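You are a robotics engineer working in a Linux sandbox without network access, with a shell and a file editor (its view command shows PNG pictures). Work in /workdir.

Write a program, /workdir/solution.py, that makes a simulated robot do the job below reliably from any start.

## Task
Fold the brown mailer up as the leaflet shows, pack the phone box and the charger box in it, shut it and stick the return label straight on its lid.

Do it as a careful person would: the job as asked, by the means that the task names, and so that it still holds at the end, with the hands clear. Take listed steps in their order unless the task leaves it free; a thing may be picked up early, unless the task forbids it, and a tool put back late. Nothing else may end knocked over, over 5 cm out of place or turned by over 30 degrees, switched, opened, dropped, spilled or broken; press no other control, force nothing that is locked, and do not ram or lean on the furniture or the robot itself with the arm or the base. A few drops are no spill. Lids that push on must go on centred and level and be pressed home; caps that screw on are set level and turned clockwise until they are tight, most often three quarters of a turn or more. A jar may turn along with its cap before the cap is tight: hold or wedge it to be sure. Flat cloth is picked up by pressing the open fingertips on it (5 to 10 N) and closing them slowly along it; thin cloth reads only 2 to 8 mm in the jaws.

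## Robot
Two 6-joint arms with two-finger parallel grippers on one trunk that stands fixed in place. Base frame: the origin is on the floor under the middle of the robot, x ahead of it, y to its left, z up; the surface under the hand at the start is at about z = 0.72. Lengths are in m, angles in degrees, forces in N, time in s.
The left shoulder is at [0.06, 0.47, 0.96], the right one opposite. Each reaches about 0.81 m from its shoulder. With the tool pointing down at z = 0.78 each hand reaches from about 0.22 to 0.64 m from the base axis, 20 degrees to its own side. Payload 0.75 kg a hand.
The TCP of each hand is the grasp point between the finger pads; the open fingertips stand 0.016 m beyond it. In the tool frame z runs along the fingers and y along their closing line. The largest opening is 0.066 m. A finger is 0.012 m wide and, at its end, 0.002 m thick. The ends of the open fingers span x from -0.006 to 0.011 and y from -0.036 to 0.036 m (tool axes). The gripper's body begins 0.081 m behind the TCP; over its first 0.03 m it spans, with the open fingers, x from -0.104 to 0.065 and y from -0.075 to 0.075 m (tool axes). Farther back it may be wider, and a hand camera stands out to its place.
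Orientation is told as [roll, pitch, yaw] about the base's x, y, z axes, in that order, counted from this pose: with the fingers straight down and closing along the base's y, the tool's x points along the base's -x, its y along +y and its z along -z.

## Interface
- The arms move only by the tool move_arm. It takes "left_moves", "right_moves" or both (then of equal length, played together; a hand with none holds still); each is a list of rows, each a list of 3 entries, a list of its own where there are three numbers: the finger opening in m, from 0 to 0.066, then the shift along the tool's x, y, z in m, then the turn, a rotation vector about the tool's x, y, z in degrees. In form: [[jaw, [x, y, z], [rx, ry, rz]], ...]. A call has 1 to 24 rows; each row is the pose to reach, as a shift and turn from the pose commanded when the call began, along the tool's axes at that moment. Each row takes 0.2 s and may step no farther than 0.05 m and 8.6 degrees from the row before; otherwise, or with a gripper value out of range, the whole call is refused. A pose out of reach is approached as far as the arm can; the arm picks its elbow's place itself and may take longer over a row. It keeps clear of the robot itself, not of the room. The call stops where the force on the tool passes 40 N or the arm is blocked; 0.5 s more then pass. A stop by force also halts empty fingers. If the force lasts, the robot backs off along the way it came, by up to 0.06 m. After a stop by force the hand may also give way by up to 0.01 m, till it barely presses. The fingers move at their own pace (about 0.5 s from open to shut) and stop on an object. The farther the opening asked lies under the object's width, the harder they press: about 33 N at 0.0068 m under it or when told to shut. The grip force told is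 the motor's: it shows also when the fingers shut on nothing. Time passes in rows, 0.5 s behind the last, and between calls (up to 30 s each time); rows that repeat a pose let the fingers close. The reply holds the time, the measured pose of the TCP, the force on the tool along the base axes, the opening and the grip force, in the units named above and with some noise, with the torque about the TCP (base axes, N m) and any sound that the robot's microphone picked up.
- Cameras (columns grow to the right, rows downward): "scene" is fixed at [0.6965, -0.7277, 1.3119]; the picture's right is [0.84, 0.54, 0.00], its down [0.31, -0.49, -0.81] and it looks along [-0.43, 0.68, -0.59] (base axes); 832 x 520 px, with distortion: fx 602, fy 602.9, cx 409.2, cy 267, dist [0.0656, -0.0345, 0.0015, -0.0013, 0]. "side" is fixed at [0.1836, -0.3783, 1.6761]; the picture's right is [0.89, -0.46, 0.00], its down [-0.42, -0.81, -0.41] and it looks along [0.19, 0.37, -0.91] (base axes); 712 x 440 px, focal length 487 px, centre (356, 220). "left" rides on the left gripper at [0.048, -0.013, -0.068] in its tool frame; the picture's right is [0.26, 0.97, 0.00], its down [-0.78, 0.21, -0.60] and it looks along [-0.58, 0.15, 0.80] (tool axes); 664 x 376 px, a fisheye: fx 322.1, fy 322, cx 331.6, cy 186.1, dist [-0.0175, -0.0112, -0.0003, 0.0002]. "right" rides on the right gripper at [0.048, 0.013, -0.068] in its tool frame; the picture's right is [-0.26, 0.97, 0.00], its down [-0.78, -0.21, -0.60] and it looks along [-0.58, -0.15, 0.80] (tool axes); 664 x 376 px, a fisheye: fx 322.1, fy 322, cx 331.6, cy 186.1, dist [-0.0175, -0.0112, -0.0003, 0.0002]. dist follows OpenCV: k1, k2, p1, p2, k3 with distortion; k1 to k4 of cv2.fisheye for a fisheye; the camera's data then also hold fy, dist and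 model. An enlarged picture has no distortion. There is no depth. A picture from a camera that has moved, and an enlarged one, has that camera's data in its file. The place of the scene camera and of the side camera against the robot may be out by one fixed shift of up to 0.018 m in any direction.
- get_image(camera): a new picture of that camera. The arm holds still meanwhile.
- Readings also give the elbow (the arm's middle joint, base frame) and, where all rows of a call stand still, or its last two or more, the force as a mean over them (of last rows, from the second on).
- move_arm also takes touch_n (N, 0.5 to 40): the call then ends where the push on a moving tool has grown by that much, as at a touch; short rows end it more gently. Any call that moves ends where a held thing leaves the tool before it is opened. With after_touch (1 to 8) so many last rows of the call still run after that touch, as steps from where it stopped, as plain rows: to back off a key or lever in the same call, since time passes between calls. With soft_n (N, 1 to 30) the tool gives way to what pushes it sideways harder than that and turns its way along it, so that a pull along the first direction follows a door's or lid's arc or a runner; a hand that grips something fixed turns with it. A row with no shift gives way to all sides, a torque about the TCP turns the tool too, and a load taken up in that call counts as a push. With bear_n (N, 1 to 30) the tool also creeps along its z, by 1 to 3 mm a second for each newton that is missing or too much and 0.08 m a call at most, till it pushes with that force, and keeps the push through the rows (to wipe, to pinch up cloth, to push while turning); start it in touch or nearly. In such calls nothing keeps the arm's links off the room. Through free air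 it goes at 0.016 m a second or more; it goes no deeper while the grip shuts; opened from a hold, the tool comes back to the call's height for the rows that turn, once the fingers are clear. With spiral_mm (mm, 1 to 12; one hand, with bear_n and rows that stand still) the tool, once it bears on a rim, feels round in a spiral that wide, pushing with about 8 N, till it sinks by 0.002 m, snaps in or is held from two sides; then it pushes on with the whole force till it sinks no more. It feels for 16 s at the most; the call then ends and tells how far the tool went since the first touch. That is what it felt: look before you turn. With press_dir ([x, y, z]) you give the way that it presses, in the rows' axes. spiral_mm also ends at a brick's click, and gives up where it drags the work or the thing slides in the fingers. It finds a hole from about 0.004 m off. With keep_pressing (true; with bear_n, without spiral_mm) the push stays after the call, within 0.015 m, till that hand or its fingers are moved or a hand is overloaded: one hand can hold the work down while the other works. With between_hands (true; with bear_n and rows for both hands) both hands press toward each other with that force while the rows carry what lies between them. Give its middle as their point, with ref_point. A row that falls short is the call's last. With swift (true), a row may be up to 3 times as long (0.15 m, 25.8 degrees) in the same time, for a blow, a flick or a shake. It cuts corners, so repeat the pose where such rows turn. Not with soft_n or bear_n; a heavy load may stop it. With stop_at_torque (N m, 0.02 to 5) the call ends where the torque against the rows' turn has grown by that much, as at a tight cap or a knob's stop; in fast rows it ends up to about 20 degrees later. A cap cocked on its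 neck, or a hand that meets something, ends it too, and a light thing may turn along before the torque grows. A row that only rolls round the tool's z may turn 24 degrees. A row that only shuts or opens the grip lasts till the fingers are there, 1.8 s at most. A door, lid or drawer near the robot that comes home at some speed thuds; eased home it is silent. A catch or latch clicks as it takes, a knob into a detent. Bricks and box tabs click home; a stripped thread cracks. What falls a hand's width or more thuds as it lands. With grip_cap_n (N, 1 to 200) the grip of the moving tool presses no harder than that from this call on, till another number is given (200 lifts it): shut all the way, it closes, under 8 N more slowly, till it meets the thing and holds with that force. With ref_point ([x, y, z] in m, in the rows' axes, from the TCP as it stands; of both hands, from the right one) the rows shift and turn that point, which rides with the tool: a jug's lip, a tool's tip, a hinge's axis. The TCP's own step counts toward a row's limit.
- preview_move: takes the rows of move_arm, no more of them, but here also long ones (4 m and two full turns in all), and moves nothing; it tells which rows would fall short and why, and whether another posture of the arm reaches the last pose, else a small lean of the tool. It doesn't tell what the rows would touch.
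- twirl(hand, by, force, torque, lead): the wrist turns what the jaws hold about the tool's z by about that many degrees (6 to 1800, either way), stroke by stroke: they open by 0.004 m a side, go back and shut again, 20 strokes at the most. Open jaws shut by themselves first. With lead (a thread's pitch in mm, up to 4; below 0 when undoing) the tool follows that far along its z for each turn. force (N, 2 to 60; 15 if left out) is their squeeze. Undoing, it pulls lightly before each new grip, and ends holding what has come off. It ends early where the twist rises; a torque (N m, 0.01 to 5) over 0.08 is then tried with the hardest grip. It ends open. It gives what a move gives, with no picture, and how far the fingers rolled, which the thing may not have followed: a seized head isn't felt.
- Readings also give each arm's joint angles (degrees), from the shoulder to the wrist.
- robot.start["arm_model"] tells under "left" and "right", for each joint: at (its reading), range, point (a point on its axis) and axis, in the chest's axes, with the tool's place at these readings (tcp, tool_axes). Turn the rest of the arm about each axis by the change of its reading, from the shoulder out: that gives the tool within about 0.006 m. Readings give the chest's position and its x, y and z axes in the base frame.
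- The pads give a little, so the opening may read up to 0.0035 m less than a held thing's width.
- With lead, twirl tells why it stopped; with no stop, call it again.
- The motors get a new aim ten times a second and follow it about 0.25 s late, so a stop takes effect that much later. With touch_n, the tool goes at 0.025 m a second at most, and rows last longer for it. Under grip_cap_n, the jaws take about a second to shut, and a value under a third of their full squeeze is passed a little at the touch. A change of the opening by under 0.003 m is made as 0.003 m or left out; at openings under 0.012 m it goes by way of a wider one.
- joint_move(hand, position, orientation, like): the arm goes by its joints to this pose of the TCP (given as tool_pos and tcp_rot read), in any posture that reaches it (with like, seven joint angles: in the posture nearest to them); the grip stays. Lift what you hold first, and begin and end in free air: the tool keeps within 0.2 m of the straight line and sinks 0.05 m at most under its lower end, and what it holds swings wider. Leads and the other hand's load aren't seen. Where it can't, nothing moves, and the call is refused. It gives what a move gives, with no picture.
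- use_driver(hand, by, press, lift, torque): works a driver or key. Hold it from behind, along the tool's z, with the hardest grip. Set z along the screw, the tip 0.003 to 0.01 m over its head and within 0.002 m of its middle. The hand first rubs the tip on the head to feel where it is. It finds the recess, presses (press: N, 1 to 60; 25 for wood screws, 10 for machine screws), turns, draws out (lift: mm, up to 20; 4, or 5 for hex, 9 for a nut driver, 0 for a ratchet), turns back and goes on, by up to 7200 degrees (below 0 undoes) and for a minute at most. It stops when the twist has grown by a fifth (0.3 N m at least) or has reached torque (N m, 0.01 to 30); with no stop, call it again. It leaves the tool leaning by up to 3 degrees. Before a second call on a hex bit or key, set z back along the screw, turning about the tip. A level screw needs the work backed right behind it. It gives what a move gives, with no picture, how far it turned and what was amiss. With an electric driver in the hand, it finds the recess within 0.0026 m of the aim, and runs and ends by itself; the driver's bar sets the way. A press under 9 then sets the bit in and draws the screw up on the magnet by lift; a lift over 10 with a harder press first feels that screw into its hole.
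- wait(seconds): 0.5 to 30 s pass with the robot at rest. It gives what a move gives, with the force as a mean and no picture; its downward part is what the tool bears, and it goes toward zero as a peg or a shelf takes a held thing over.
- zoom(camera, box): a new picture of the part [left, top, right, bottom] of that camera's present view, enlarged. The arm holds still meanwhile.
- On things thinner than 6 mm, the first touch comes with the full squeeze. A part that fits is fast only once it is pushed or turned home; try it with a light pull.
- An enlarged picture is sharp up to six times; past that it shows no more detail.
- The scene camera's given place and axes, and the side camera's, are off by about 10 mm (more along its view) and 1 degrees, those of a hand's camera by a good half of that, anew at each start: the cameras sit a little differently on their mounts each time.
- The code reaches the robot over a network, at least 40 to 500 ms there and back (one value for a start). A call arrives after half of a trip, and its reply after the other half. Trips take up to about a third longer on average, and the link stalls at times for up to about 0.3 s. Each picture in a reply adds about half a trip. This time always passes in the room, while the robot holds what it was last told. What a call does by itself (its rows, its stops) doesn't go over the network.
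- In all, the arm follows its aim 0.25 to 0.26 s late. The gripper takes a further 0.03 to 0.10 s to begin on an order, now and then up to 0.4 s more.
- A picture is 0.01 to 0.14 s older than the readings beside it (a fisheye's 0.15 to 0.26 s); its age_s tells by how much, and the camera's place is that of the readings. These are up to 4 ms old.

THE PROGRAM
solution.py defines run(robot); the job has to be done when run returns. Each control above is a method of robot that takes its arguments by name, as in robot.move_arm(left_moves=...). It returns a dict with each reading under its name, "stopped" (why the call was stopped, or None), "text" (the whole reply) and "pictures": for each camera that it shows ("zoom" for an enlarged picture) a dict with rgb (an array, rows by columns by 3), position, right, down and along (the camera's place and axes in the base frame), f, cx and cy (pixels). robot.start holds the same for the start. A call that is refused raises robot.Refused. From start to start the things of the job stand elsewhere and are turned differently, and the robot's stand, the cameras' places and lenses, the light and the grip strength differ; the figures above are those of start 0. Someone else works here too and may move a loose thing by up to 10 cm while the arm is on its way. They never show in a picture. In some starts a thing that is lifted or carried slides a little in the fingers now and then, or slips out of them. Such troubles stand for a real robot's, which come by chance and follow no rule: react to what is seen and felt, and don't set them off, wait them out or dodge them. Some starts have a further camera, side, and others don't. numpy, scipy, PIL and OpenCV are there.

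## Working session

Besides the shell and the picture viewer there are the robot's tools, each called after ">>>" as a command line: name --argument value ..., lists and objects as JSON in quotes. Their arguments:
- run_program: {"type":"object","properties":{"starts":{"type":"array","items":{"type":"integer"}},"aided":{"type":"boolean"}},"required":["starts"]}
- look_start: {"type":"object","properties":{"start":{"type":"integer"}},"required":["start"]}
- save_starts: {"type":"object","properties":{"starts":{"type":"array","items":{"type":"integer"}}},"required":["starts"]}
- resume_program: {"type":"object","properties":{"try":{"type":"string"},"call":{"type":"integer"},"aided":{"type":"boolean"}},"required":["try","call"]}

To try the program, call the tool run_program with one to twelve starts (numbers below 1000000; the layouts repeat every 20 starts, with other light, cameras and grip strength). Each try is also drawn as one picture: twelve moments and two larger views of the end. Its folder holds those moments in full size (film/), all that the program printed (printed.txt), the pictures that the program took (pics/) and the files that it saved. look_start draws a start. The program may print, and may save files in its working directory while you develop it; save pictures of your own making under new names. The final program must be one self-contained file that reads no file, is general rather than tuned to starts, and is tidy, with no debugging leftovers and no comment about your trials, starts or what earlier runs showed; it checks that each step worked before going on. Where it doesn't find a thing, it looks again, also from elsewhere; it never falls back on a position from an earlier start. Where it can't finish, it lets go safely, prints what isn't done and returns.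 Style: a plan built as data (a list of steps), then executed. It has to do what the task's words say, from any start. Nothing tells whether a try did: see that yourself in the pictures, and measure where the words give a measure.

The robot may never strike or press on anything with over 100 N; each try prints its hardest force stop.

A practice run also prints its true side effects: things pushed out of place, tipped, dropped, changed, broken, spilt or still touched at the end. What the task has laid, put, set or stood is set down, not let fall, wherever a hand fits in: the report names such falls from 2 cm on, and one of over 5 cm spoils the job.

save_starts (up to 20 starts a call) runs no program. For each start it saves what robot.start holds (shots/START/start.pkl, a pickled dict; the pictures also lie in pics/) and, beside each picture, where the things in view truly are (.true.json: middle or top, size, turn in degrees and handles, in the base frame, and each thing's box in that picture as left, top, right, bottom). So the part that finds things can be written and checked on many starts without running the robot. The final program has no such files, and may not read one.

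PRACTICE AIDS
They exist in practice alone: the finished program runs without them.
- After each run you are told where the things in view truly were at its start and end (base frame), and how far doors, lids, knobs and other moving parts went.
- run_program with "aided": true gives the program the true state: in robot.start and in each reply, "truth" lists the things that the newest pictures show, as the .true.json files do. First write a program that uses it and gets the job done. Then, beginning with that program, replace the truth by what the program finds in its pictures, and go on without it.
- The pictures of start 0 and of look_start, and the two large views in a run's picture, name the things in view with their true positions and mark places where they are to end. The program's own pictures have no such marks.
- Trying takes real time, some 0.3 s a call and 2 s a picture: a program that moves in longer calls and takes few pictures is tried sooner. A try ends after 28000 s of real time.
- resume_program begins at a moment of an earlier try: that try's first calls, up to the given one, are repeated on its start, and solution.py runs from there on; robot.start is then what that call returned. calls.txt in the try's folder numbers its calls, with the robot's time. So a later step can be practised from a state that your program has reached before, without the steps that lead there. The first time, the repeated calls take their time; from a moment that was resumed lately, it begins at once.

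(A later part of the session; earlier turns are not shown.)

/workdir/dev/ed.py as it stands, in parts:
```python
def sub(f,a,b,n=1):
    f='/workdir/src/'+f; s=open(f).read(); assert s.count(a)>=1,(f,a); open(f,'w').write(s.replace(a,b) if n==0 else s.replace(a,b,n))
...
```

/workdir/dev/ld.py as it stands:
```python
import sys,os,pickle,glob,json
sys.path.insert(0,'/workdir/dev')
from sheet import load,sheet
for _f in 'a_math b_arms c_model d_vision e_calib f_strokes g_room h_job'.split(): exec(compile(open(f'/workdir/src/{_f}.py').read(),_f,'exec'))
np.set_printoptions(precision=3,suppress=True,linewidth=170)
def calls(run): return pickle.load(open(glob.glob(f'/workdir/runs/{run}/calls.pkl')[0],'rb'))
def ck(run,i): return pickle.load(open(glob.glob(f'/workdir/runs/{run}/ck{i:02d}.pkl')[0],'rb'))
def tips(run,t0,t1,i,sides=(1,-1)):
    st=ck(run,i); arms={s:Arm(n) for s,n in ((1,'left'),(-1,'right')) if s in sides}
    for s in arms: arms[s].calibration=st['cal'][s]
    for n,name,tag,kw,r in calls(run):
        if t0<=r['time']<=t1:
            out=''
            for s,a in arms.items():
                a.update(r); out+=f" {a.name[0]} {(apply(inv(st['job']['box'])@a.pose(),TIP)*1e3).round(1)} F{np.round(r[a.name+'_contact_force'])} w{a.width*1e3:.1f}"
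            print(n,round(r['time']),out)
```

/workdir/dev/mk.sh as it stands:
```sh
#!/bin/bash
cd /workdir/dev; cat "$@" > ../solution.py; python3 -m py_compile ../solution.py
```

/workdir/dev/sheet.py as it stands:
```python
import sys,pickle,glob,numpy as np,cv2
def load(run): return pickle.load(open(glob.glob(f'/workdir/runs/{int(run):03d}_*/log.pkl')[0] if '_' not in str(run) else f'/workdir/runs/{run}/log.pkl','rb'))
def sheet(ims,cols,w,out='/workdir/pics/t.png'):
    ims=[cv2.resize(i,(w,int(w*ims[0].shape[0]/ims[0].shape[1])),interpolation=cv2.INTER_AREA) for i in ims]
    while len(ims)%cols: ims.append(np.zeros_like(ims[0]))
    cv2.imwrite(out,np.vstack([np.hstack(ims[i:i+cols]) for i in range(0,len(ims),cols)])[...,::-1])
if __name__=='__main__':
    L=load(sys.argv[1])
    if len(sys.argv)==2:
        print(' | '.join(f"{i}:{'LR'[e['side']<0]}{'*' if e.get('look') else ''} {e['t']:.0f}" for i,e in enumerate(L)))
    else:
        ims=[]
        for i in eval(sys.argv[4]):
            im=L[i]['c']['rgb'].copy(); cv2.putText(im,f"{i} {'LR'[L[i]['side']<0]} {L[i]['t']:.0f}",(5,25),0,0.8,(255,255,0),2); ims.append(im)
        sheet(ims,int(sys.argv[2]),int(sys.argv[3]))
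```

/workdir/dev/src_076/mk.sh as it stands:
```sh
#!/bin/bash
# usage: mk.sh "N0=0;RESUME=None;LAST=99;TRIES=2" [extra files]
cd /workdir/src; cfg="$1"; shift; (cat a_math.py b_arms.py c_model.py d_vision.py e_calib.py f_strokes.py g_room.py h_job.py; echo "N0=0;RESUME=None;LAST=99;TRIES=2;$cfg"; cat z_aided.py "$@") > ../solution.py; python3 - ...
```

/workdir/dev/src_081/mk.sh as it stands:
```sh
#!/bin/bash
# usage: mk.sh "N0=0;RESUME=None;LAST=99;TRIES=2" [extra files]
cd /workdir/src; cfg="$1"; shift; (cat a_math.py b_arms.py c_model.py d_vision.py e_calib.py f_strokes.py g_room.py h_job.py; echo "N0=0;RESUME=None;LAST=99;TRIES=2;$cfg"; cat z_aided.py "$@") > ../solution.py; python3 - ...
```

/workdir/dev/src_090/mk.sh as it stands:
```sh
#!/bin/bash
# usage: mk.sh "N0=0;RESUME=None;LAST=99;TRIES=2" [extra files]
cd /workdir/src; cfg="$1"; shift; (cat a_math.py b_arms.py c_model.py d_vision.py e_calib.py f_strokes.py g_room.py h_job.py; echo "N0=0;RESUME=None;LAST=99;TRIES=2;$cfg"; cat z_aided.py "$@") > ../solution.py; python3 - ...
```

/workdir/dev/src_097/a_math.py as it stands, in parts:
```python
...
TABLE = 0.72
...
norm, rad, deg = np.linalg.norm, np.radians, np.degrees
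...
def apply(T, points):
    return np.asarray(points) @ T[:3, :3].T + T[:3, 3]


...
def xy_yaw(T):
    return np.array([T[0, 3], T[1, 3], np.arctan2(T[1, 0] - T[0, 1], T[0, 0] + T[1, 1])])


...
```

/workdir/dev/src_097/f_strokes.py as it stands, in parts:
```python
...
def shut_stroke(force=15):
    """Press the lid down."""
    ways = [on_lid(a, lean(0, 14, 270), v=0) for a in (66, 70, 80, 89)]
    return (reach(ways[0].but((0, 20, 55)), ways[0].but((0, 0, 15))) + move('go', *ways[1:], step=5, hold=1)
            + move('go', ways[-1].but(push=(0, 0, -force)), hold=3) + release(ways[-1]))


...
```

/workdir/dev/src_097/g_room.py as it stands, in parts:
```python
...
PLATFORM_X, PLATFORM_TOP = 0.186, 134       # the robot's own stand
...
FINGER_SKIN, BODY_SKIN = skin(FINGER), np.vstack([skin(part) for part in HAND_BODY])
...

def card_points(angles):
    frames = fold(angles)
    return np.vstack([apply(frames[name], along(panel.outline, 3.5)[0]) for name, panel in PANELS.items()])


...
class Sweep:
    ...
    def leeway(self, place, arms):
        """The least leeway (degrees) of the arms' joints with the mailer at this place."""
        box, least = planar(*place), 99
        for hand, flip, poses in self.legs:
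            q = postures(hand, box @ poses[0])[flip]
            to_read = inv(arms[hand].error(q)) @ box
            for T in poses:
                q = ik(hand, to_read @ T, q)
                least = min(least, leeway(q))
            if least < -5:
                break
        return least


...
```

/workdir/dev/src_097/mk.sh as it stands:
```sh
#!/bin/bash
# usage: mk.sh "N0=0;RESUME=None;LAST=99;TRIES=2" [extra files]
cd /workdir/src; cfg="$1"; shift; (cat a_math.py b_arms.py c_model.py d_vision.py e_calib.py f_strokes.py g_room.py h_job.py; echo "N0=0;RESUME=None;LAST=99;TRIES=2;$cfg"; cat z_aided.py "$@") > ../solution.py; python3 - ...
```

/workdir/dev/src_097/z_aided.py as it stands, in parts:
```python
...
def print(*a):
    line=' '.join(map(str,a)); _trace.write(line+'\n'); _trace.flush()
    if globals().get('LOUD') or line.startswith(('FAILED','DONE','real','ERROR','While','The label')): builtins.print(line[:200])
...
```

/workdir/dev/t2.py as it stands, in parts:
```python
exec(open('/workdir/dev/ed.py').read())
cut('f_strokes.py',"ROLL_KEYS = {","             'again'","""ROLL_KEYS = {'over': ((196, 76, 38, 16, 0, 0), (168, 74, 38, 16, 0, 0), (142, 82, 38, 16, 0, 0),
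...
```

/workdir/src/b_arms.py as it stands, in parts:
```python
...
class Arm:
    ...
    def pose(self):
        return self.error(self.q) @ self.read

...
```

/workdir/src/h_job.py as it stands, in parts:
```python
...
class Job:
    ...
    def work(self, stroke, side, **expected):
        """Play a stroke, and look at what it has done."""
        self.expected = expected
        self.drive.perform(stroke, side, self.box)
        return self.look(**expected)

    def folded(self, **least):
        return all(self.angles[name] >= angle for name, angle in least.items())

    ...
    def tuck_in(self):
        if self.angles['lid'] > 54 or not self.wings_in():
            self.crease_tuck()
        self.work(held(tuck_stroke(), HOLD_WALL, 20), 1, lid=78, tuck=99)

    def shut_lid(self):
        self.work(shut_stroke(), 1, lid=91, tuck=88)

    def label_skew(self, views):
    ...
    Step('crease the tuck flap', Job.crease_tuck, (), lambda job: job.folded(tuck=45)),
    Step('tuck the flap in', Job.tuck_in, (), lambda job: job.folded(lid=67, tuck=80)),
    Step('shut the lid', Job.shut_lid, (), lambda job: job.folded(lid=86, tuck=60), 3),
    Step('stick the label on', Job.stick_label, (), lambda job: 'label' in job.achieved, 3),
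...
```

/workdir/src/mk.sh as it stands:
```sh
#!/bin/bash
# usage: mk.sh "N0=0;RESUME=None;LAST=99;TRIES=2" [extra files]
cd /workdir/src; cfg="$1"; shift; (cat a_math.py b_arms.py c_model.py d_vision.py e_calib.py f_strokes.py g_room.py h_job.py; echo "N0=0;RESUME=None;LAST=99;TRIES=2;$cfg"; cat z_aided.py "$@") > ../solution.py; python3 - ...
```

View /workdir/pics/t.png

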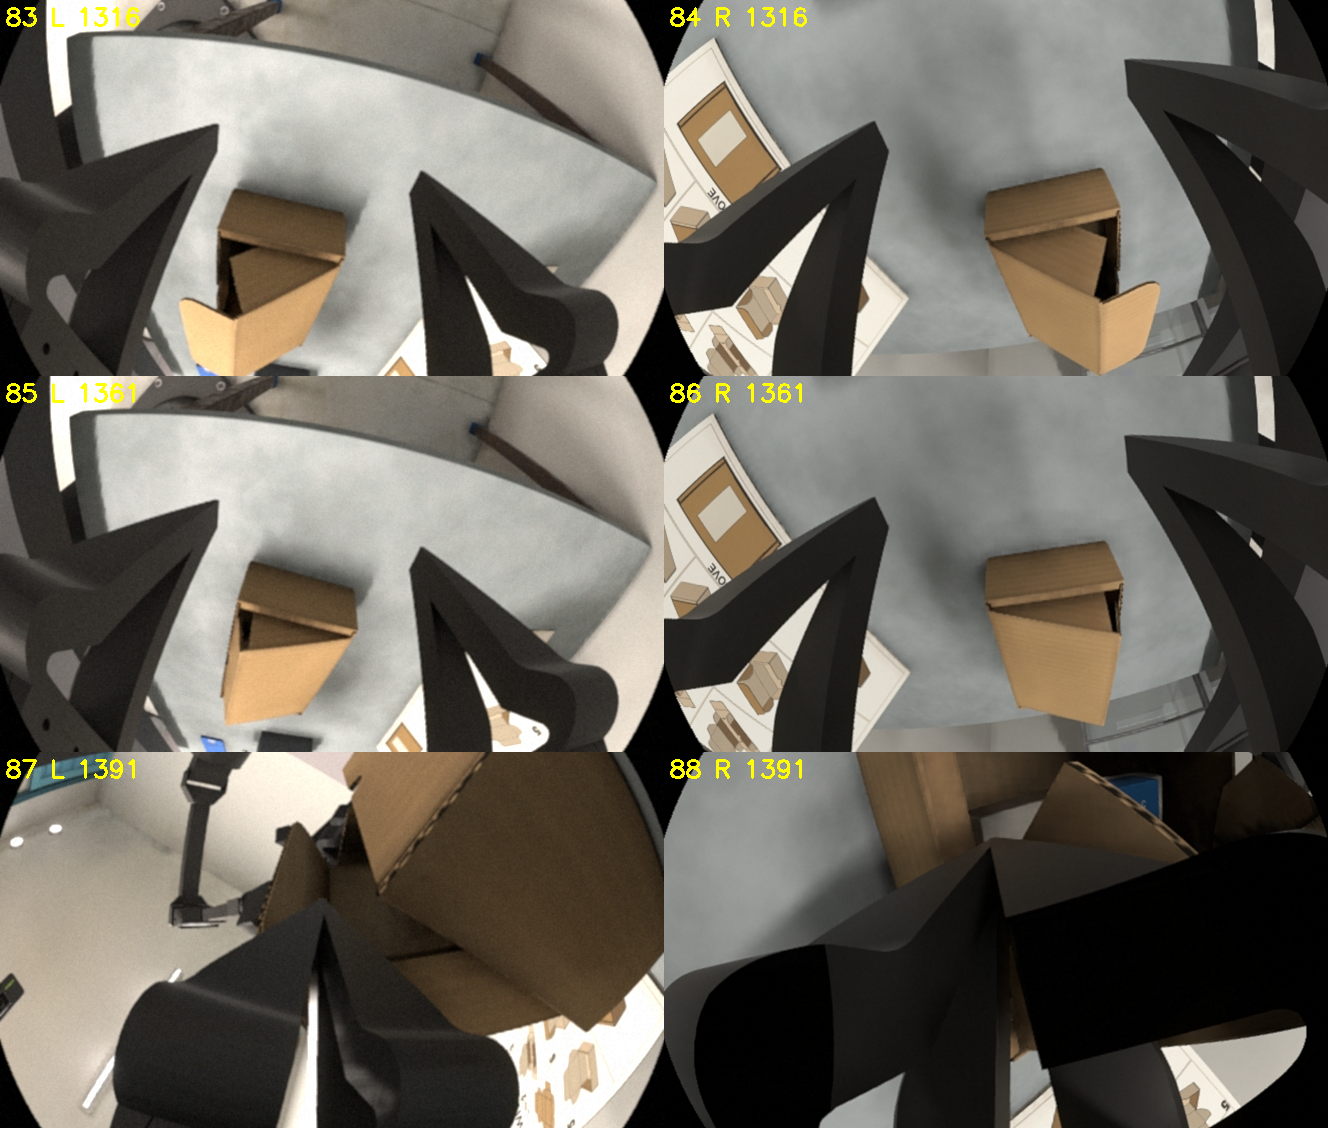

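```bash
cd /workdir; python3 - <<'E'
exec(open('dev/ld.py').read())
ims=[]
for run in ('097_start53','096_start33','095_start21','096_start48','096_start54','097_start42'):
    L=load(run); i=len(L)-5
    e=L[i]; tr=e['truth']['return label']; end=L[-1]['truth']
    print(run,i,e['side'],'true yaw in hand',tr.get('yaw'),tr.get('tilt'),'box',deg(xy_yaw(L[-1]['box'])[2]).round(1),'true box',end['brown mailer']['yaw'],'end label',end['return label']['yaw'], 'hand', deg(xy_yaw(pose([0,0,0],np.c_[e['other'][:3,2],e['other'][:3,0],e['other'][:3,1]]))[2]).round(1))
    ims.append(e['c']['rgb'])
sheet(ims,2,664)
print(tr)
E
```

```text
097_start53 93 1 true yaw in hand -82.0 43 box 2.1 true box -89.0 end label -85.0 hand 78.9
096_start33 93 1 true yaw in hand -82.0 44 box 2.4 true box -88.0 end label -89.0 hand 79.3
095_start21 92 1 true yaw in hand -82.0 42 box 7.6 true box -82.0 end label -80.0 hand 52.3
096_start48 99 1 true yaw in hand -93.0 43 box 6.4 true box -84.0 end label -84.0 hand 21.4
096_start54 115 1 true yaw in hand -64.0 45 box 16.3 true box -73.0 end label -73.0 hand 109.6
097_start42 86 1 true yaw in hand -80.0 43 box 8.6 true box -82.0 end label -82.0 hand 9.2
{'name': 'return label', 'centre': [0.416, -0.038, 0.836], 'size': [0.06, 0.08, 0.0], 'yaw': -80.0, 'tilt': 43, 'foot_top_z': [0.808, 0.863]}
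```

View /workdir/pics/t.png

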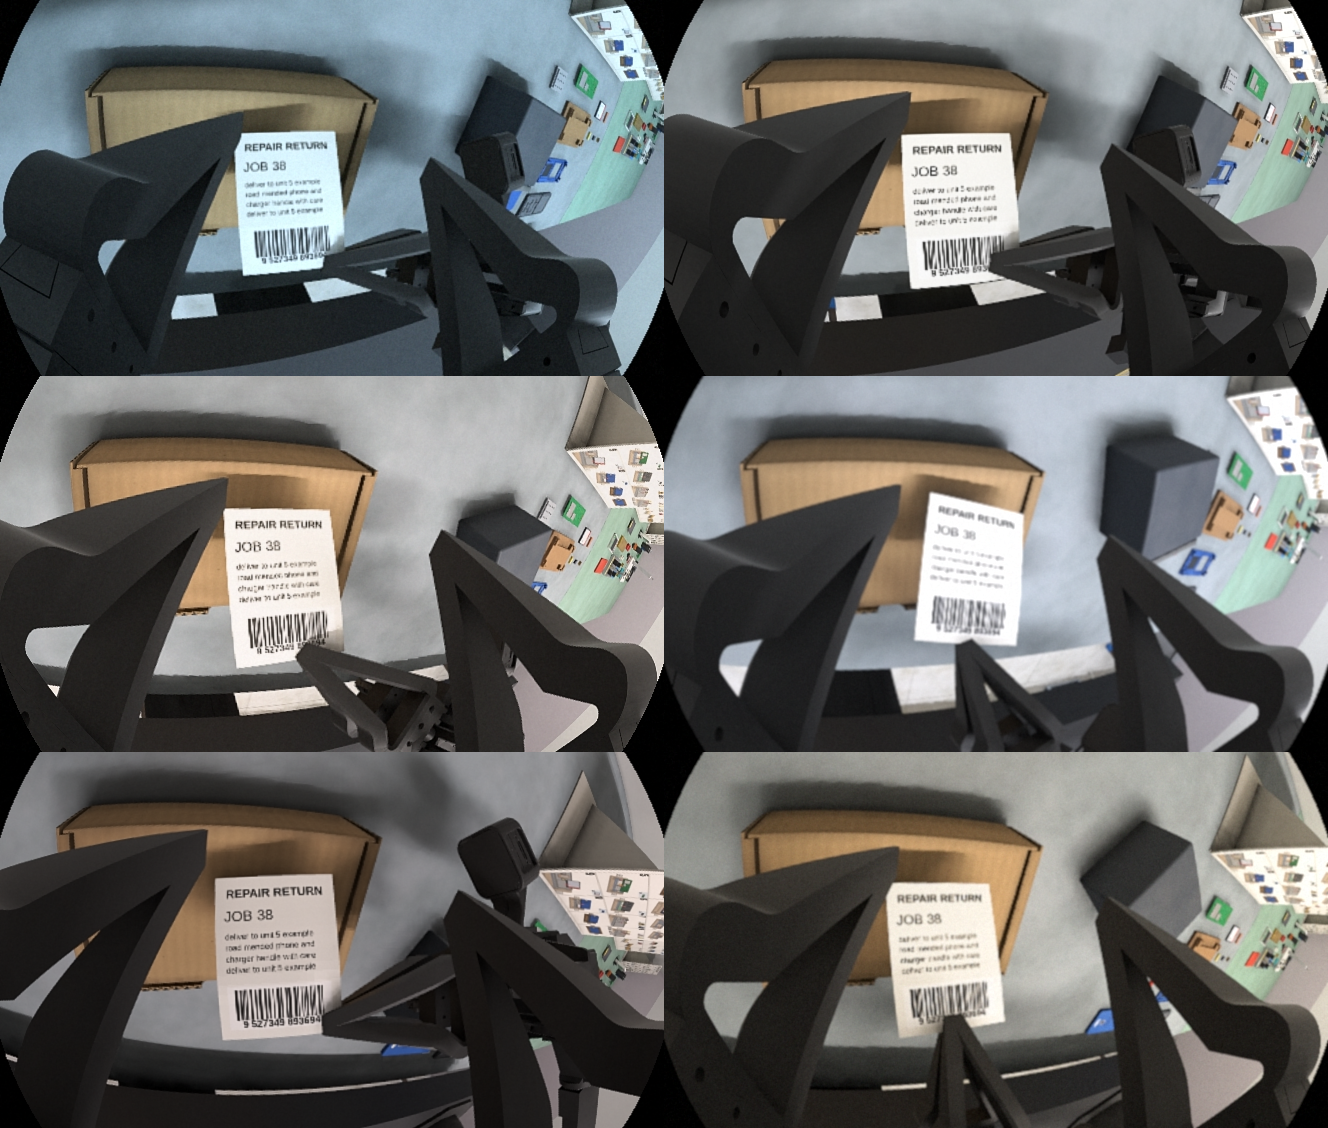

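```bash
cd /workdir; python3 - <<'E'
exec(open('dev/ed.py').read())
sub('g_room.py','''def card_points(angles):''','''def stand_gap(T):
    """The gap (mm) that the robot itself reckons between its stand and a hand whose pose reads T."""
    x, _, z = apply(T, BODY_SKIN / 1e3).T
    return np.maximum((x - PLATFORM_X) * 1e3 + 10, (z - TABLE) * 1e3 - PLATFORM_TOP + 7).min()


def card_points(angles):''')
sub('g_room.py','''                least = min(least, leeway(q))
''','''                least = min(least, leeway(q), stand_gap(to_read @ T))
''')
sub('g_room.py','''"""The least leeway (degrees) of the arms' joints with the mailer at this place."""''','''"""The least leeway of the joints (degrees) and of the hands (mm) with the mailer at this place."""''')
sub('h_job.py','''    def shut_lid(self):
        self.work(shut_stroke(), 1, lid=91, tuck=88)
''','''    def tucked_in(self):
        return self.folded(lid=64, tuck=80) or self.folded(lid=78)

    def shut_lid(self):
        if not self.tucked_in():
            self.tuck_in()
        if self.tucked_in():
            self.work(shut_stroke(), 1, lid=91, tuck=88)
''')
sub('h_job.py',"lambda job: job.folded(lid=67, tuck=80))","Job.tucked_in)")
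sub('h_job.py',"lambda job: job.folded(lid=86, tuck=60), 3)","lambda job: job.folded(lid=86, tuck=50), 4)")
E
python3 - <<'E'
exec(open('/workdir/dev/ld.py').read())
for run,t0,t1 in (('097_start68',1028,1043),('097_start68',1062,1082)):
    for n,name,tag,kw,r in calls(run):
        if t0<=r['time']<=t1: print(n,name[:5],round(r['time'],1),r['left_tool_pos'],r['left_tcp_rot'],r['left_gripper_width'],r['left_grasp_force'],r['stopped'],r.get('heard'))
    print()
E
cd /workdir; grep -n "left the tool" runs/09[0-7]*/trace.txt | wc -l; for f in runs/09[0-7]*/trace.txt; do awk -v f=$f '/^[0-9]+ /{s=$1} /left the tool/{if(s==12||s==13||s==18)print f,s,$0}' $f; done | cut -c1-150
```

```text
597 move_ 1029.8 [0.6195, 0.2386, 0.7724] [2.3, -8.9, -72.7] 0.0659 0.1 None None
598 move_ 1030.8 [0.6203, 0.2348, 0.7702] [2.3, -8.9, -72.6] 0.0659 0.1 None None
599 move_ 1032.4 [0.6205, 0.2311, 0.74] [2.4, -8.9, -72.8] 0.0659 0.0 None None
600 move_ 1033.5 [0.6205, 0.231, 0.7402] [2.8, -9.2, -73.0] 0.0659 0.0 None None
601 move_ 1034.7 [0.6192, 0.2328, 0.74] [2.5, -9.0, -72.8] 0.0659 0.1 None None
602 move_ 1035.7 [0.6198, 0.2355, 0.7399] [2.4, -9.0, -72.6] 0.0659 0.0 None None
603 move_ 1037.7 [0.6195, 0.2356, 0.7399] [2.4, -9.0, -72.6] 0.058 26.6 None None
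604 move_ 1040.1 [0.607, 0.2726, 0.8106] [2.0, -8.7, -72.3] 0.0 20.0 stopped in row 7 (left hand): the held thing left the tool; the commanded pose is now the measured one None
605 move_ 1041.5 [0.5993, 0.294, 0.8424] [2.5, -9.0, -72.4] 0.0 19.9 None None
606 wait 1042.7 [0.5991, 0.2941, 0.8425] [2.4, -9.0, -72.4] 0.0 19.7 None None

627 move_ 1064.2 [0.6175, 0.2446, 0.771] [-1.5, -8.6, -71.3] 0.0659 0.1 None None
628 move_ 1065.2 [0.6183, 0.245, 0.7673] [-1.9, -8.8, -71.3] 0.0659 0.0 None None
629 move_ 1066.2 [0.6183, 0.2458, 0.7636] [-1.8, -8.9, -71.1] 0.0659 0.3 None None
630 move_ 1067.3 [0.6178, 0.2475, 0.7656] [-1.8, -8.4, -70.9] 0.0659 0.1 None None
631 move_ 1068.3 [0.621, 0.245, 0.772] [-1.4, -9.2, -71.1] 0.0659 0.0 None None
632 move_ 1069.3 [0.617, 0.2463, 0.7633] [-1.8, -8.8, -71.1] 0.0659 0.1 None None
633 move_ 1070.3 [0.6162, 0.2464, 0.7666] [-2.2, -8.6, -71.1] 0.0659 0.0 None None
634 move_ 1072.0 [0.6215, 0.2447, 0.7457] [-1.1, -9.2, -71.2] 0.0659 0.1 None None
635 move_ 1073.0 [0.6184, 0.2461, 0.738] [-1.5, -8.8, -71.2] 0.0655 0.0 None None
636 move_ 1074.9 [0.6182, 0.246, 0.7381] [-1.5, -8.7, -71.3] 0.0576 26.8 None None
637 move_ 1077.7 [0.5991, 0.3051, 0.8334] [-2.4, -8.2, -71.0] 0.0576 27.1 None None
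638 move_ 1078.5 [0.5988, 0.3052, 0.8336] [-2.5, -8.2, -71.0] 0.0576 26.6 None None
639 joint 1080.5 [0.3736, 0.2422, 0.8366] [9.7, -0.3, -85.6] 0.0576 26.5 None None

37
runs/095_start30/trace.txt 12    ! 1113 row 5 (left hand): the held thing left the tool
runs/095_start30/trace.txt 18    ! 1645 row 3 (right hand): the held thing left the tool
runs/096_start43/trace.txt 18    ! 1588 row 3 (right hand): the held thing left the tool
runs/096_start48/trace.txt 18    ! 1644 row 3 (right hand): the held thing left the tool
runs/097_start50/trace.txt 18    ! 1718 row 3 (right hand): the held thing left the tool
runs/097_start53/trace.txt 18    ! 1522 row 3 (left hand): the held thing left the tool
runs/097_start60/trace.txt 18    ! 1413 row 3 (right hand): the held thing left the tool
runs/097_start68/trace.txt 12    ! 1040 row 7 (left hand): the held thing left the tool
```

```bash
cd /workdir; cat dev/fk.sh; time ./dev/fk.sh 35 2>&1 | cut -c1-220 | tail -50
```

```text
#!/bin/bash
cd /workdir; python3 dev/fake.py "range(0,20,2)" "$@" > /tmp/f0.txt 2>&1 &  python3 dev/fake.py "range(1,20,2)" "$@" > /tmp/f1.txt 2>&1; wait
cat /tmp/f0.txt /tmp/f1.txt | sort -n
         ~~~~~~~~^^^^^^^^^^^^^^^^^^^^^
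         ~~~~~~~~^^^^^^^^^^^^^^^^^^^^^
    try: step.act(job,*step.arguments)
    try: step.act(job,*step.arguments)
  File "/workdir/dev/fake.py", line 58, in <module>
  File "/workdir/dev/fake.py", line 58, in <module>
  File "h_job", line 363, in pack
  File "h_job", line 363, in pack
Traceback (most recent call last):
Traceback (most recent call last):
TypeError: <lambda>() takes 2 positional arguments but 3 were given
TypeError: <lambda>() takes 2 positional arguments but 3 were given
real	0m13.323s
user	0m21.028s
sys	0m2.177s
```

```bash
cd /workdir; cat dev/fake.py
```

```text
"a perfect robot with a scripted mailer, to catch plain bugs and to see the plans"
import sys,os,json,glob,time,traceback
exec(open('/workdir/dev/ld.py').read())
class Refused(Exception): pass
class Fake:
    Refused=Refused
    def __init__(s): s.q={n:postures(g,pose([0.38,0.17*g,0.96],DOWN))[0] for n,g in SIDES.items()}; s.T={n:fk(g,s.q[n]) for n,g in SIDES.items()}; s.w={n:0.066 for n in SIDES}; s.t=0; s.held=0.003; s.start=s.wait(0)
    def wait(s,seconds):
        s.t+=seconds; r=dict(time=s.t,text='',stopped=None)
        for n,g in SIDES.items():
            q=s.q[n]+sag(g,s.q[n]); T=fk(g,q); M=T[:3,:3]@DOWN
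            r.update({n+'_tool_pos':T[:3,3],n+'_tcp_rot':deg([np.arctan2(M[2,1],M[2,2]),-np.arcsin(M[2,0]),np.arctan2(M[1,0],M[0,0])]),n+'_joint angles':np.insert(deg(q),2,0),n+'_gripper_width':s.w[n] or s.held,n+'_grasp_force':0})
        return r
    def move_arm(s,**kw):
        for n,g in SIDES.items():
            rows=kw.get(n+'_moves'); T0=s.T[n]
            for j,p,r in rows or[]:
                T=T0@pose(p,rot(rad(r))); d,a=apart(T,s.T[n]); assert d<0.05 and a<8.6 and len(rows)<=24
                s.T[n]=T; s.q[n]=ik(g,T,s.q[n]); s.w[n]=j; k=len(rows)
        return s.wait(0.2*k+0.8)
    def joint_move(s,hand,position,orientation,like):
        a=rad(orientation); s.T[hand]=pose(position,rz(a[2])@ry(a[1])@rx(a[0])@DOWN); s.q[hand]=ik(SIDES[hand],s.T[hand],rad(like)[[0,1,3,4,5,6]]); return s.wait(3)
def layout(s):
    d={}
    for f in glob.glob(f'/workdir/shots/{s}/pics/*.true.json'):
        for t in json.load(open(f))['things']: d[t['name']]=t
    th={n:planar(*d[k]['centre'][:2],rad(d[k]['yaw']+(90 if n=='label' else 0)),TABLE+SIZES[n][2]) for n,k in(('phone','phone box'),('charger','charger box'),('label','return label'))}
    return json.load(open('/workdir/poses.json'))[str(s)],th
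EFFECT=[{},{},dict(front=88),dict(back=88),dict(innerL=14),dict(innerR=14),dict(front_earR=90,back_earR=90),dict(front_earL=90,back_earL=90),dict(outerL=48),dict(outerL=90,topL=90,innerL=90),dict(outerR=48),dict(outerR=90,topR=90,innerR=90),{},{},dict(lid=66,wingL=88,wingR=88),dict(lid=48,tuck=59),dict(lid=74,tuck=99),dict(lid=91,tuck=88),{}]
_best=Planner.best
def best(self,sweeps,tows,now,*a):
    r=_best(self,sweeps,tows,now,*a); _,k,place,tow=r; w=sweeps[k]; cost=self.cost(w,place,a[0])
    if len(self.things)<len(job.things): return r
    if tow is not None: c=self.tow(tows,now,place)[0]; out.append(f'T{tow}'+f'!{c:.0f}'*int(c>10))
    else: out.append(f'[{cost:.0f} o{k} {place[0]*1e3:.0f},{place[1]*1e3:.0f},{deg(place[2]):.0f} g{w.clearance(place[None],self.things)[0]:.0f} m{w.margins(place[None],self.bounds)[0].min():.0f}{"PFRL"[w.margins(place[None],self.bounds)[0].argmin()]} l{w.leeway(place,self.arms):.0f}]' if cost>LIM else '')
    return r
Planner.best=best; LIM=int(sys.argv[2]) if len(sys.argv)>2 else 30; LAST=int(sys.argv[3]) if len(sys.argv)>3 else 99
Job.look=lambda self,**k:[self.lookout(g) for g in(1,-1)]; Job.find=lambda self,n:0; Job.sight_box=lambda s,n:s.grasp(n); Job.sight_label=lambda s,h:h
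Driver.do_feel=Driver.do_arrive=Driver.settle=Driver.do_ground=Driver.do_if=lambda *a,**k:0
def flip(a,b):
    st=[0]
    def f(*_): st[0]^=1; return a if st[0] else b
    return f
Job.is_packed=flip(False,True); _sk=[None,0,0]; Job.label_skew=lambda *a:_sk.append(_sk.pop(0)) or _sk[-1]
def work(self,stroke,side,**ex):
    self.drive.perform(stroke,side,self.box); self.look(); self.angles.update(ex)
Job.work=work
_sl=Job.slide
def slide(self,n,d):
    out.append(f'S{n[0]}({d[0]*1e3:.0f},{d[1]*1e3:.0f})'); _sl(self,n,d)
Job.slide=slide
for L in eval(sys.argv[1]):
    f=Fake(); job=Job(f); p,th=layout(L); job.box=planar(*p); out=[]; t0=time.time()
    for n,T in th.items(): job.note(n,T)
    job.find_things()
    for i,step in list(enumerate(PLAN))[2:LAST+1]:
        out.append(f' {i}:')
        try: step.act(job,*step.arguments)
        except Trouble as e: out.append(f'TROUBLE {e} {[(x.name,x.lineno) for x in traceback.extract_tb(e.__traceback__)][1:3]}')
        job.angles.update(EFFECT[i])
    print(f'{L:2d} cpu {time.time()-t0:.0f}',re.sub(r' \d+:(T\d+)*(?= |$)','',''.join(out)),'| tows',''.join(out).count('T'),flush=True)
```

```bash
cd /workdir; sed -i 's/Job.sight_box=lambda s,n:s.grasp(n)/Job.sight_box=lambda s,n,g:g/' dev/fake.py; time ./dev/fk.sh 35 2>&1 | cut -c1-260 | tail -30
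```

```text
 0 cpu 17  13:T0[37 o0 440,20,-4 g62 m37P l5] | tows 7
 1 cpu 15  3:T0!112Sc(-120,-0)T0 13:Sc(67,0) | tows 7
 2 cpu 15  3:T0Sp(50,40)T0[48 o1 325,20,8 g2 m4P l10] | tows 8
 3 cpu 30  2:T4!28Sc(-70,20)T4 6:T0[44 o0 405,170,4 g22 m47F l4] 10:T0[41 o0 350,110,-4 g12 m15P l7] 13:Sc(79,0) | tows 8
 4 cpu 15  | tows 8
 5 cpu 18  | tows 6
 6 cpu 23  2:T6!28Sc(-10,40)T6 6:T0[44 o1 330,-30,-12 g2 m8P l15] | tows 6
 7 cpu 18  | tows 5
 8 cpu 16  3:[81 o0 330,10,-12 g4 m9P l-0]Sc(130,-40)T0 | tows 4
 9 cpu 14  | tows 5
10 cpu 16  13:Sc(-58,40)T0T0 | tows 8
11 cpu 13  | tows 4
12 cpu 14  | tows 6
13 cpu 15  3:T0[40 o0 325,50,-12 g8 m4P l10] 6:T0!58Sc(-170,-0)T0 13:Sc(57,0) | tows 8
14 cpu 15  | tows 9
15 cpu 12  | tows 5
16 cpu 12  | tows 4
17 cpu 15  3:T0Sc(-150,-0)T0 13:Sc(76,0) | tows 7
18 cpu 19  3:T0!71Sc(-110,-0)T0[86 o2 320,-30,-8 g2 m-1P l9] 12:T0[112 o0 400,-30,16 g28 m6P l-1] 13:Sc(75,0) | tows 7
19 cpu 12  3:T0Sp(70,-0)T0 | tows 8
real	2m43.421s
user	5m5.794s
sys	0m13.100s
```

```bash
cd /workdir; sed 's#/workdir/dev/ld.py#/tmp/ld_old.py#' dev/fake.py > /tmp/fake_old.py; sed 's#/workdir/src/#/workdir/dev/src_097/#' dev/ld.py > /tmp/ld_old.py; python3 /tmp/fake_old.py "[18,8,3]" 35; grep -A8 "^12 pack" runs/097_start58/trace.txt | cut -c1-160; grep -B1 -A12 "^3 raise" runs/097_start58/trace.txt | cut -c1-160
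```

```text
18 cpu 18  3:T0!71Sc(-110,-0)T0[86 o2 320,-30,-8 g2 m-1P l13] 12:T0[112 o0 400,-30,16 g28 m6P l-1] 13:Sc(75,0) | tows 7
 8 cpu 12  3:[81 o0 330,10,-12 g4 m9P l-0]Sc(130,-40)T0 | tows 4
 3 cpu 19  2:T4!28Sc(-70,20)T4 6:T0[44 o0 405,170,4 g22 m47F l4] 10:T0[41 o0 350,110,-4 g12 m15P l7] 13:Sc(79,0) | tows 8
12 pack the phone box @604
  1044s #66 front_earR=90 back_earR=90 innerR=90 | moved [0 1] 0 
    in box: phone 0.46 [-87.  13.] -70.9
  plan 165 opt0 [ 0.4  -0.02] 16 tow=0 gap 23 margin 6 lee 3 things 4
  1075s #68  | moved [-2  2] 0 
  plan 160 opt0 [ 0.398 -0.019] 16 tow=None gap 28 margin 4 lee 3 things 4
    grasp 0 [ 0.  0. -1.] 58
  1120s #71  | moved [0 0] 1 
    in box: phone 0.85 [ 7. 11.] 107.9
  253s #26 front=88 front_earL=0 front_earR=-12 | moved [-3 -2] -1 
3 raise the back wall @150
  plan 318 opt3 [ 0.34 -0.04] -12 tow=0 gap -8 margin 1 lee 13 things 4
  plan 125 opt2 [ 0.32 -0.03] -8 tow=0 gap 2 margin -1 lee 13 things 3
    slide charger [0.332 0.198] [-0.1 -0. ]
    seen charger [0.233 0.193] -63.0
    slid, off by [ 3. -4.]
  292s #30  | moved [ 0 -1] 0 
  plan 153 opt2 [ 0.32 -0.03] -8 tow=0 gap 2 margin -1 lee 13 things 4
  319s #32  | moved [-3  2] -1 
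  plan 148 opt2 [ 0.32 -0.03] -8 tow=0 gap 2 margin -1 lee 13 things 4
  plan 148 opt2 [ 0.32 -0.03] -8 tow=0 gap 2 margin -1 lee 13 things 3
  plan 55 opt0 [0.33 0.04] -4 tow=0 gap 22 margin 14 lee 9 things 3
  344s #34  | moved [-1  2] 0 
```

```bash
cd /workdir/src; ./mk.sh "TRIES=5"
```

```text
(no output)
```

>>> run_program --starts '[61,81,73,93,74,77,70,78,63,62]' --aided true

```text
start 61: the program ran to its end; ended at 1554 s after 895 calls; force stops 0; side effects: none; picture: runs/099_start61/film.png
truly, at the start (base frame, m): brown mailer middle [0.282, -0.057, 0.721], turned -65.0 degrees; phone box middle [0.543, 0.196, 0.729], turned -96.0 degrees; brown mailer inside top [0.286, -0.056, 0.723], turned -65.0 degrees; charger box middle [0.353, 0.224, 0.729], turned -21.0 degrees; return label middle [0.373, -0.357, 0.795], turned -66.0 degrees; brown mailer left lid wing middle [0.392, 0.113, 0.721], turned to 0.0 degrees (shut 90.0, open 0.0); brown mailer right wall top middle [0.349, -0.203, 0.721], turned to 0.0 degrees (shut 90.0, open 0.0); brown mailer right inner wall middle [0.363, -0.233, 0.721], turned to 0.0 degrees (shut 90.0, open 0.0); brown mailer right outer wall middle [0.335, -0.173, 0.721], turned to -0.0 degrees (shut 90.0, open 0.0); brown mailer right back ear middle [0.409, -0.131, 0.721], turned to 0.0 degrees (shut 90.0, open 0.0); label feeder middle [0.412, -0.34, 0.757], turned -66.0 degrees; brown mailer left back ear middle [0.309, 0.087, 0.721], turned to 0.0 degrees (shut 90.0, open 0.0); brown mailer lid middle [0.437, 0.014, 0.721], turned to -0.0 degrees (shut 90.0, open 0.0); brown mailer right front ear middle [0.255, -0.201, 0.721], turned to -0.0 degrees (shut 90.0, open 0.0); brown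 mailer tuck flap middle [0.51, 0.048, 0.721], turned to -0.0 degrees (shut 90.0, open 0.0); brown mailer back wall middle [0.36, -0.021, 0.721], turned to -0.0 degrees (shut 90.0, open 0.0)
truly, at the end (base frame, m): brown mailer middle [0.398, -0.001, 0.721], turned -81.0 degrees; phone box middle [0.408, -0.001, 0.732], turned -81.0 degrees; brown mailer inside top [0.402, 0.0, 0.723], turned -81.0 degrees; charger box middle [0.397, -0.002, 0.75], turned -81.0 degrees; return label middle [0.403, -0.027, 0.78], turned -82.0 degrees; label feeder middle [0.412, -0.34, 0.757], turned -66.0 degrees; brown mailer left wall top middle [0.384, 0.093, 0.78], turned to 91.4 degrees (shut 90.0, open 0.0); brown mailer right wall top middle [0.413, -0.095, 0.78], turned to 93.4 degrees (shut 90.0, open 0.0); brown mailer left outer wall middle [0.384, 0.097, 0.751], turned to 89.5 degrees (shut 90.0, open 0.0); brown mailer right outer wall middle [0.413, -0.098, 0.751], turned to 89.5 degrees (shut 90.0, open 0.0); brown mailer left lid wing middle [0.386, 0.086, 0.757], turned to 88.9 degrees (shut 90.0, open 0.0); brown mailer left inner wall middle [0.385, 0.09, 0.751], turned to 87.9 degrees (shut 90.0, open 0.0); brown mailer left front ear middle [0.353, 0.088, 0.75], turned to 89.5 degrees (shut 90.0, open 0.0); brown mailer left back ear middle [0.415, 0.098, 0.749], turned to 89.5 degrees (shut 90.0, open 0.0); brown mailer right lid wing middle [0.412, -0.087, 0.756], turned to 88.9 degrees (shut 90.0, open 0.0); brown mailer right inner wall middle [0.412, -0.091, 0.751], turned to 85.9 degrees (shut 90.0, open 0.0)
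truly, parts that move: brown mailer left lid wing turns from 90 (shut) to 0 (open) degrees: 0 at the start, -0.9 to 96 on the way, 88.9 at the end; brown mailer right wall top turns from 90 (shut) to 0 (open) degrees: 0 at the start, -0.1 to 97.4 on the way, 93.4 at the end; brown mailer right inner wall turns from 90 (shut) to 0 (open) degrees: 0 at the start, 0 to 119.6 on the way, 85.9 at the end; brown mailer right outer wall turns from 90 (shut) to 0 (open) degrees: -0 at the start, -2.4 to 90.5 on the way, 89.5 at the end; brown mailer right back ear turns from 90 (shut) to 0 (open) degrees: 0 at the start, -20.5 to 172 on the way, 89.5 at the end; brown mailer left back ear turns from 90 (shut) to 0 (open) degrees: 0 at the start, -29.1 to 172 on the way, 89.5 at the end; brown mailer lid turns from 90 (shut) to 0 (open) degrees: -0 at the start, -6 to 91.3 on the way, 91.3 at the end; brown mailer right front ear turns from 90 (shut) to 0 (open) degrees: -0 at the start, -26.3 to 165.4 on the way, 89.5 at the end
DONE @ 895
real 955

start 81: the program ran to its end; ended at 1466 s after 911 calls; force stops 0; side effects: none; picture: runs/099_start81/film.png
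truly, at the start (base frame, m): brown mailer middle [0.282, -0.057, 0.721], turned -65.0 degrees; phone box middle [0.543, 0.197, 0.729], turned -96.0 degrees; brown mailer inside top [0.286, -0.055, 0.723], turned -65.0 degrees; charger box middle [0.353, 0.224, 0.729], turned -21.0 degrees; return label middle [0.373, -0.357, 0.795], turned -66.0 degrees; brown mailer left back ear middle [0.309, 0.087, 0.721], turned to 0.0 degrees (shut 90.0, open 0.0); brown mailer left lid wing middle [0.392, 0.113, 0.721], turned to 0.0 degrees (shut 90.0, open 0.0); brown mailer left outer wall middle [0.228, 0.059, 0.721], turned to -0.0 degrees (shut 90.0, open 0.0); brown mailer back wall middle [0.36, -0.021, 0.721], turned to -0.0 degrees (shut 90.0, open 0.0); brown mailer left wall top middle [0.215, 0.089, 0.721], turned to 0.0 degrees (shut 90.0, open 0.0); brown mailer lid middle [0.437, 0.014, 0.721], turned to -0.0 degrees (shut 90.0, open 0.0); label feeder middle [0.412, -0.34, 0.757], turned -66.0 degrees; brown mailer left inner wall middle [0.201, 0.118, 0.721], turned to 0.0 degrees (shut 90.0, open 0.0); brown mailer right inner wall middle [0.363, -0.233, 0.721], turned to 0.0 degrees (shut 90.0, open 0.0); brown mailer right wall top middle [0.349, -0.203, 0.721], turned to 0.0 degrees (shut 90.0, open 0.0); brown mailer right outer wall middle [0.336, -0.173, 0.721], turned to -0.0 degrees (shut 90.0, open 0.0)
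truly, at the end (base frame, m): brown mailer middle [0.405, -0.004, 0.721], turned -81.0 degrees; phone box middle [0.416, -0.003, 0.732], turned -81.0 degrees; brown mailer inside top [0.409, -0.003, 0.723], turned -81.0 degrees; charger box middle [0.405, -0.001, 0.75], turned -80.0 degrees; return label middle [0.41, -0.028, 0.78], turned -82.0 degrees; label feeder middle [0.412, -0.34, 0.757], turned -66.0 degrees; brown mailer right wall top middle [0.42, -0.098, 0.78], turned to 92.9 degrees (shut 90.0, open 0.0); brown mailer left wall top middle [0.391, 0.091, 0.781], turned to 89.8 degrees (shut 90.0, open 0.0); brown mailer right outer wall middle [0.42, -0.101, 0.751], turned to 89.5 degrees (shut 90.0, open 0.0); brown mailer left outer wall middle [0.39, 0.094, 0.751], turned to 89.5 degrees (shut 90.0, open 0.0); brown mailer right lid wing middle [0.419, -0.09, 0.756], turned to 88.9 degrees (shut 90.0, open 0.0); brown mailer left lid wing middle [0.392, 0.083, 0.757], turned to 88.9 degrees (shut 90.0, open 0.0); brown mailer right inner wall middle [0.419, -0.094, 0.751], turned to 86.4 degrees (shut 90.0, open 0.0); brown mailer right front ear middle [0.388, -0.102, 0.75], turned to 89.5 degrees (shut 90.0, open 0.0); brown mailer left inner wall middle [0.391, 0.087, 0.752], turned to 89.5 degrees (shut 90.0, open 0.0); brown mailer left front ear middle [0.359, 0.086, 0.75], turned to 89.5 degrees (shut 90.0, open 0.0)
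truly, parts that move: brown mailer left back ear turns from 90 (shut) to 0 (open) degrees: 0 at the start, -29.6 to 172 on the way, 89.5 at the end; brown mailer left lid wing turns from 90 (shut) to 0 (open) degrees: 0 at the start, -1.1 to 95.7 on the way, 88.9 at the end; brown mailer left outer wall turns from 90 (shut) to 0 (open) degrees: -0 at the start, -0.2 to 90.5 on the way, 89.5 at the end; brown mailer back wall turns from 90 (shut) to 0 (open) degrees: -0 at the start, -0 to 145.2 on the way, 91.1 at the end; brown mailer left wall top turns from 90 (shut) to 0 (open) degrees: 0 at the start, -0.4 to 97.7 on the way, 89.8 at the end; brown mailer lid turns from 90 (shut) to 0 (open) degrees: -0 at the start, -5.4 to 91.3 on the way, 91.3 at the end; brown mailer left inner wall turns from 90 (shut) to 0 (open) degrees: 0 at the start, 0 to 110.9 on the way, 89.5 at the end; brown mailer right inner wall turns from 90 (shut) to 0 (open) degrees: 0 at the start, 0 to 110.8 on the way, 86.4 at the end
DONE @ 911
real 935

start 73: the program ran to its end; ended at 1476 s after 917 calls; force stops 0; side effects: none; picture: runs/099_start73/film.png
truly, at the start (base frame, m): brown mailer middle [0.252, 0.106, 0.721], turned -96.0 degrees; phone box middle [0.562, 0.277, 0.729], turned 36.0 degrees; brown mailer inside top [0.256, 0.106, 0.723], turned -96.0 degrees; charger box middle [0.413, 0.336, 0.729], turned -155.0 degrees; return label middle [0.358, -0.243, 0.795], turned -94.0 degrees; brown mailer right back ear middle [0.324, -0.021, 0.721], turned to 0.0 degrees (shut 90.0, open 0.0); brown mailer right lid wing middle [0.412, -0.018, 0.721], turned to 0.0 degrees (shut 90.0, open 0.0); brown mailer right outer wall middle [0.239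, -0.021, 0.721], turned to -0.0 degrees (shut 90.0, open 0.0); brown mailer right wall top middle [0.236, -0.054, 0.721], turned to 0.0 degrees (shut 90.0, open 0.0); brown mailer left lid wing middle [0.433, 0.198, 0.721], turned to 0.0 degrees (shut 90.0, open 0.0); brown mailer left back ear middle [0.347, 0.217, 0.721], turned to 0.0 degrees (shut 90.0, open 0.0); brown mailer right inner wall middle [0.233, -0.086, 0.721], turned to 0.0 degrees (shut 90.0, open 0.0); brown mailer left inner wall middle [0.27, 0.299, 0.721], turned to 0.0 degrees (shut 90.0, open 0.0); brown mailer back wall middle [0.337, 0.098, 0.721], turned to -0.0 degrees (shut 90.0, open 0.0); brown mailer left wall top middle [0.267, 0.266, 0.721], turned to 0.0 degrees (shut 90.0, open 0.0); brown mailer lid middle [0.421, 0.09, 0.721], turned to -0.0 degrees (shut 90.0, open 0.0)
truly, at the end (base frame, m): brown mailer middle [0.361, 0.097, 0.721], turned -90.0 degrees; phone box middle [0.372, 0.098, 0.732], turned -90.0 degrees; brown mailer inside top [0.365, 0.097, 0.723], turned -90.0 degrees; charger box middle [0.363, 0.098, 0.75], turned 91.0 degrees; return label middle [0.36, 0.077, 0.78], turned -89.0 degrees; label feeder middle [0.401, -0.246, 0.757], turned -94.0 degrees; brown mailer right wall top middle [0.361, 0.002, 0.78], turned to 94.0 degrees (shut 90.0, open 0.0); brown mailer left wall top middle [0.361, 0.192, 0.781], turned to 89.0 degrees (shut 90.0, open 0.0); brown mailer right outer wall middle [0.361, -0.002, 0.751], turned to 89.6 degrees (shut 90.0, open 0.0); brown mailer left outer wall middle [0.361, 0.195, 0.751], turned to 89.5 degrees (shut 90.0, open 0.0); brown mailer right lid wing middle [0.362, 0.009, 0.756], turned to 88.6 degrees (shut 90.0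, open 0.0); brown mailer right inner wall middle [0.361, 0.005, 0.751], turned to 85.6 degrees (shut 90.0, open 0.0); brown mailer left lid wing middle [0.362, 0.184, 0.757], turned to 88.9 degrees (shut 90.0, open 0.0); brown mailer right back ear middle [0.392, 0.002, 0.749], turned to 89.5 degrees (shut 90.0, open 0.0); brown mailer left inner wall middle [0.361, 0.188, 0.752], turned to 90.3 degrees (shut 90.0, open 0.0); brown mailer left back ear middle [0.392, 0.192, 0.749], turned to 89.5 degrees (shut 90.0, open 0.0)
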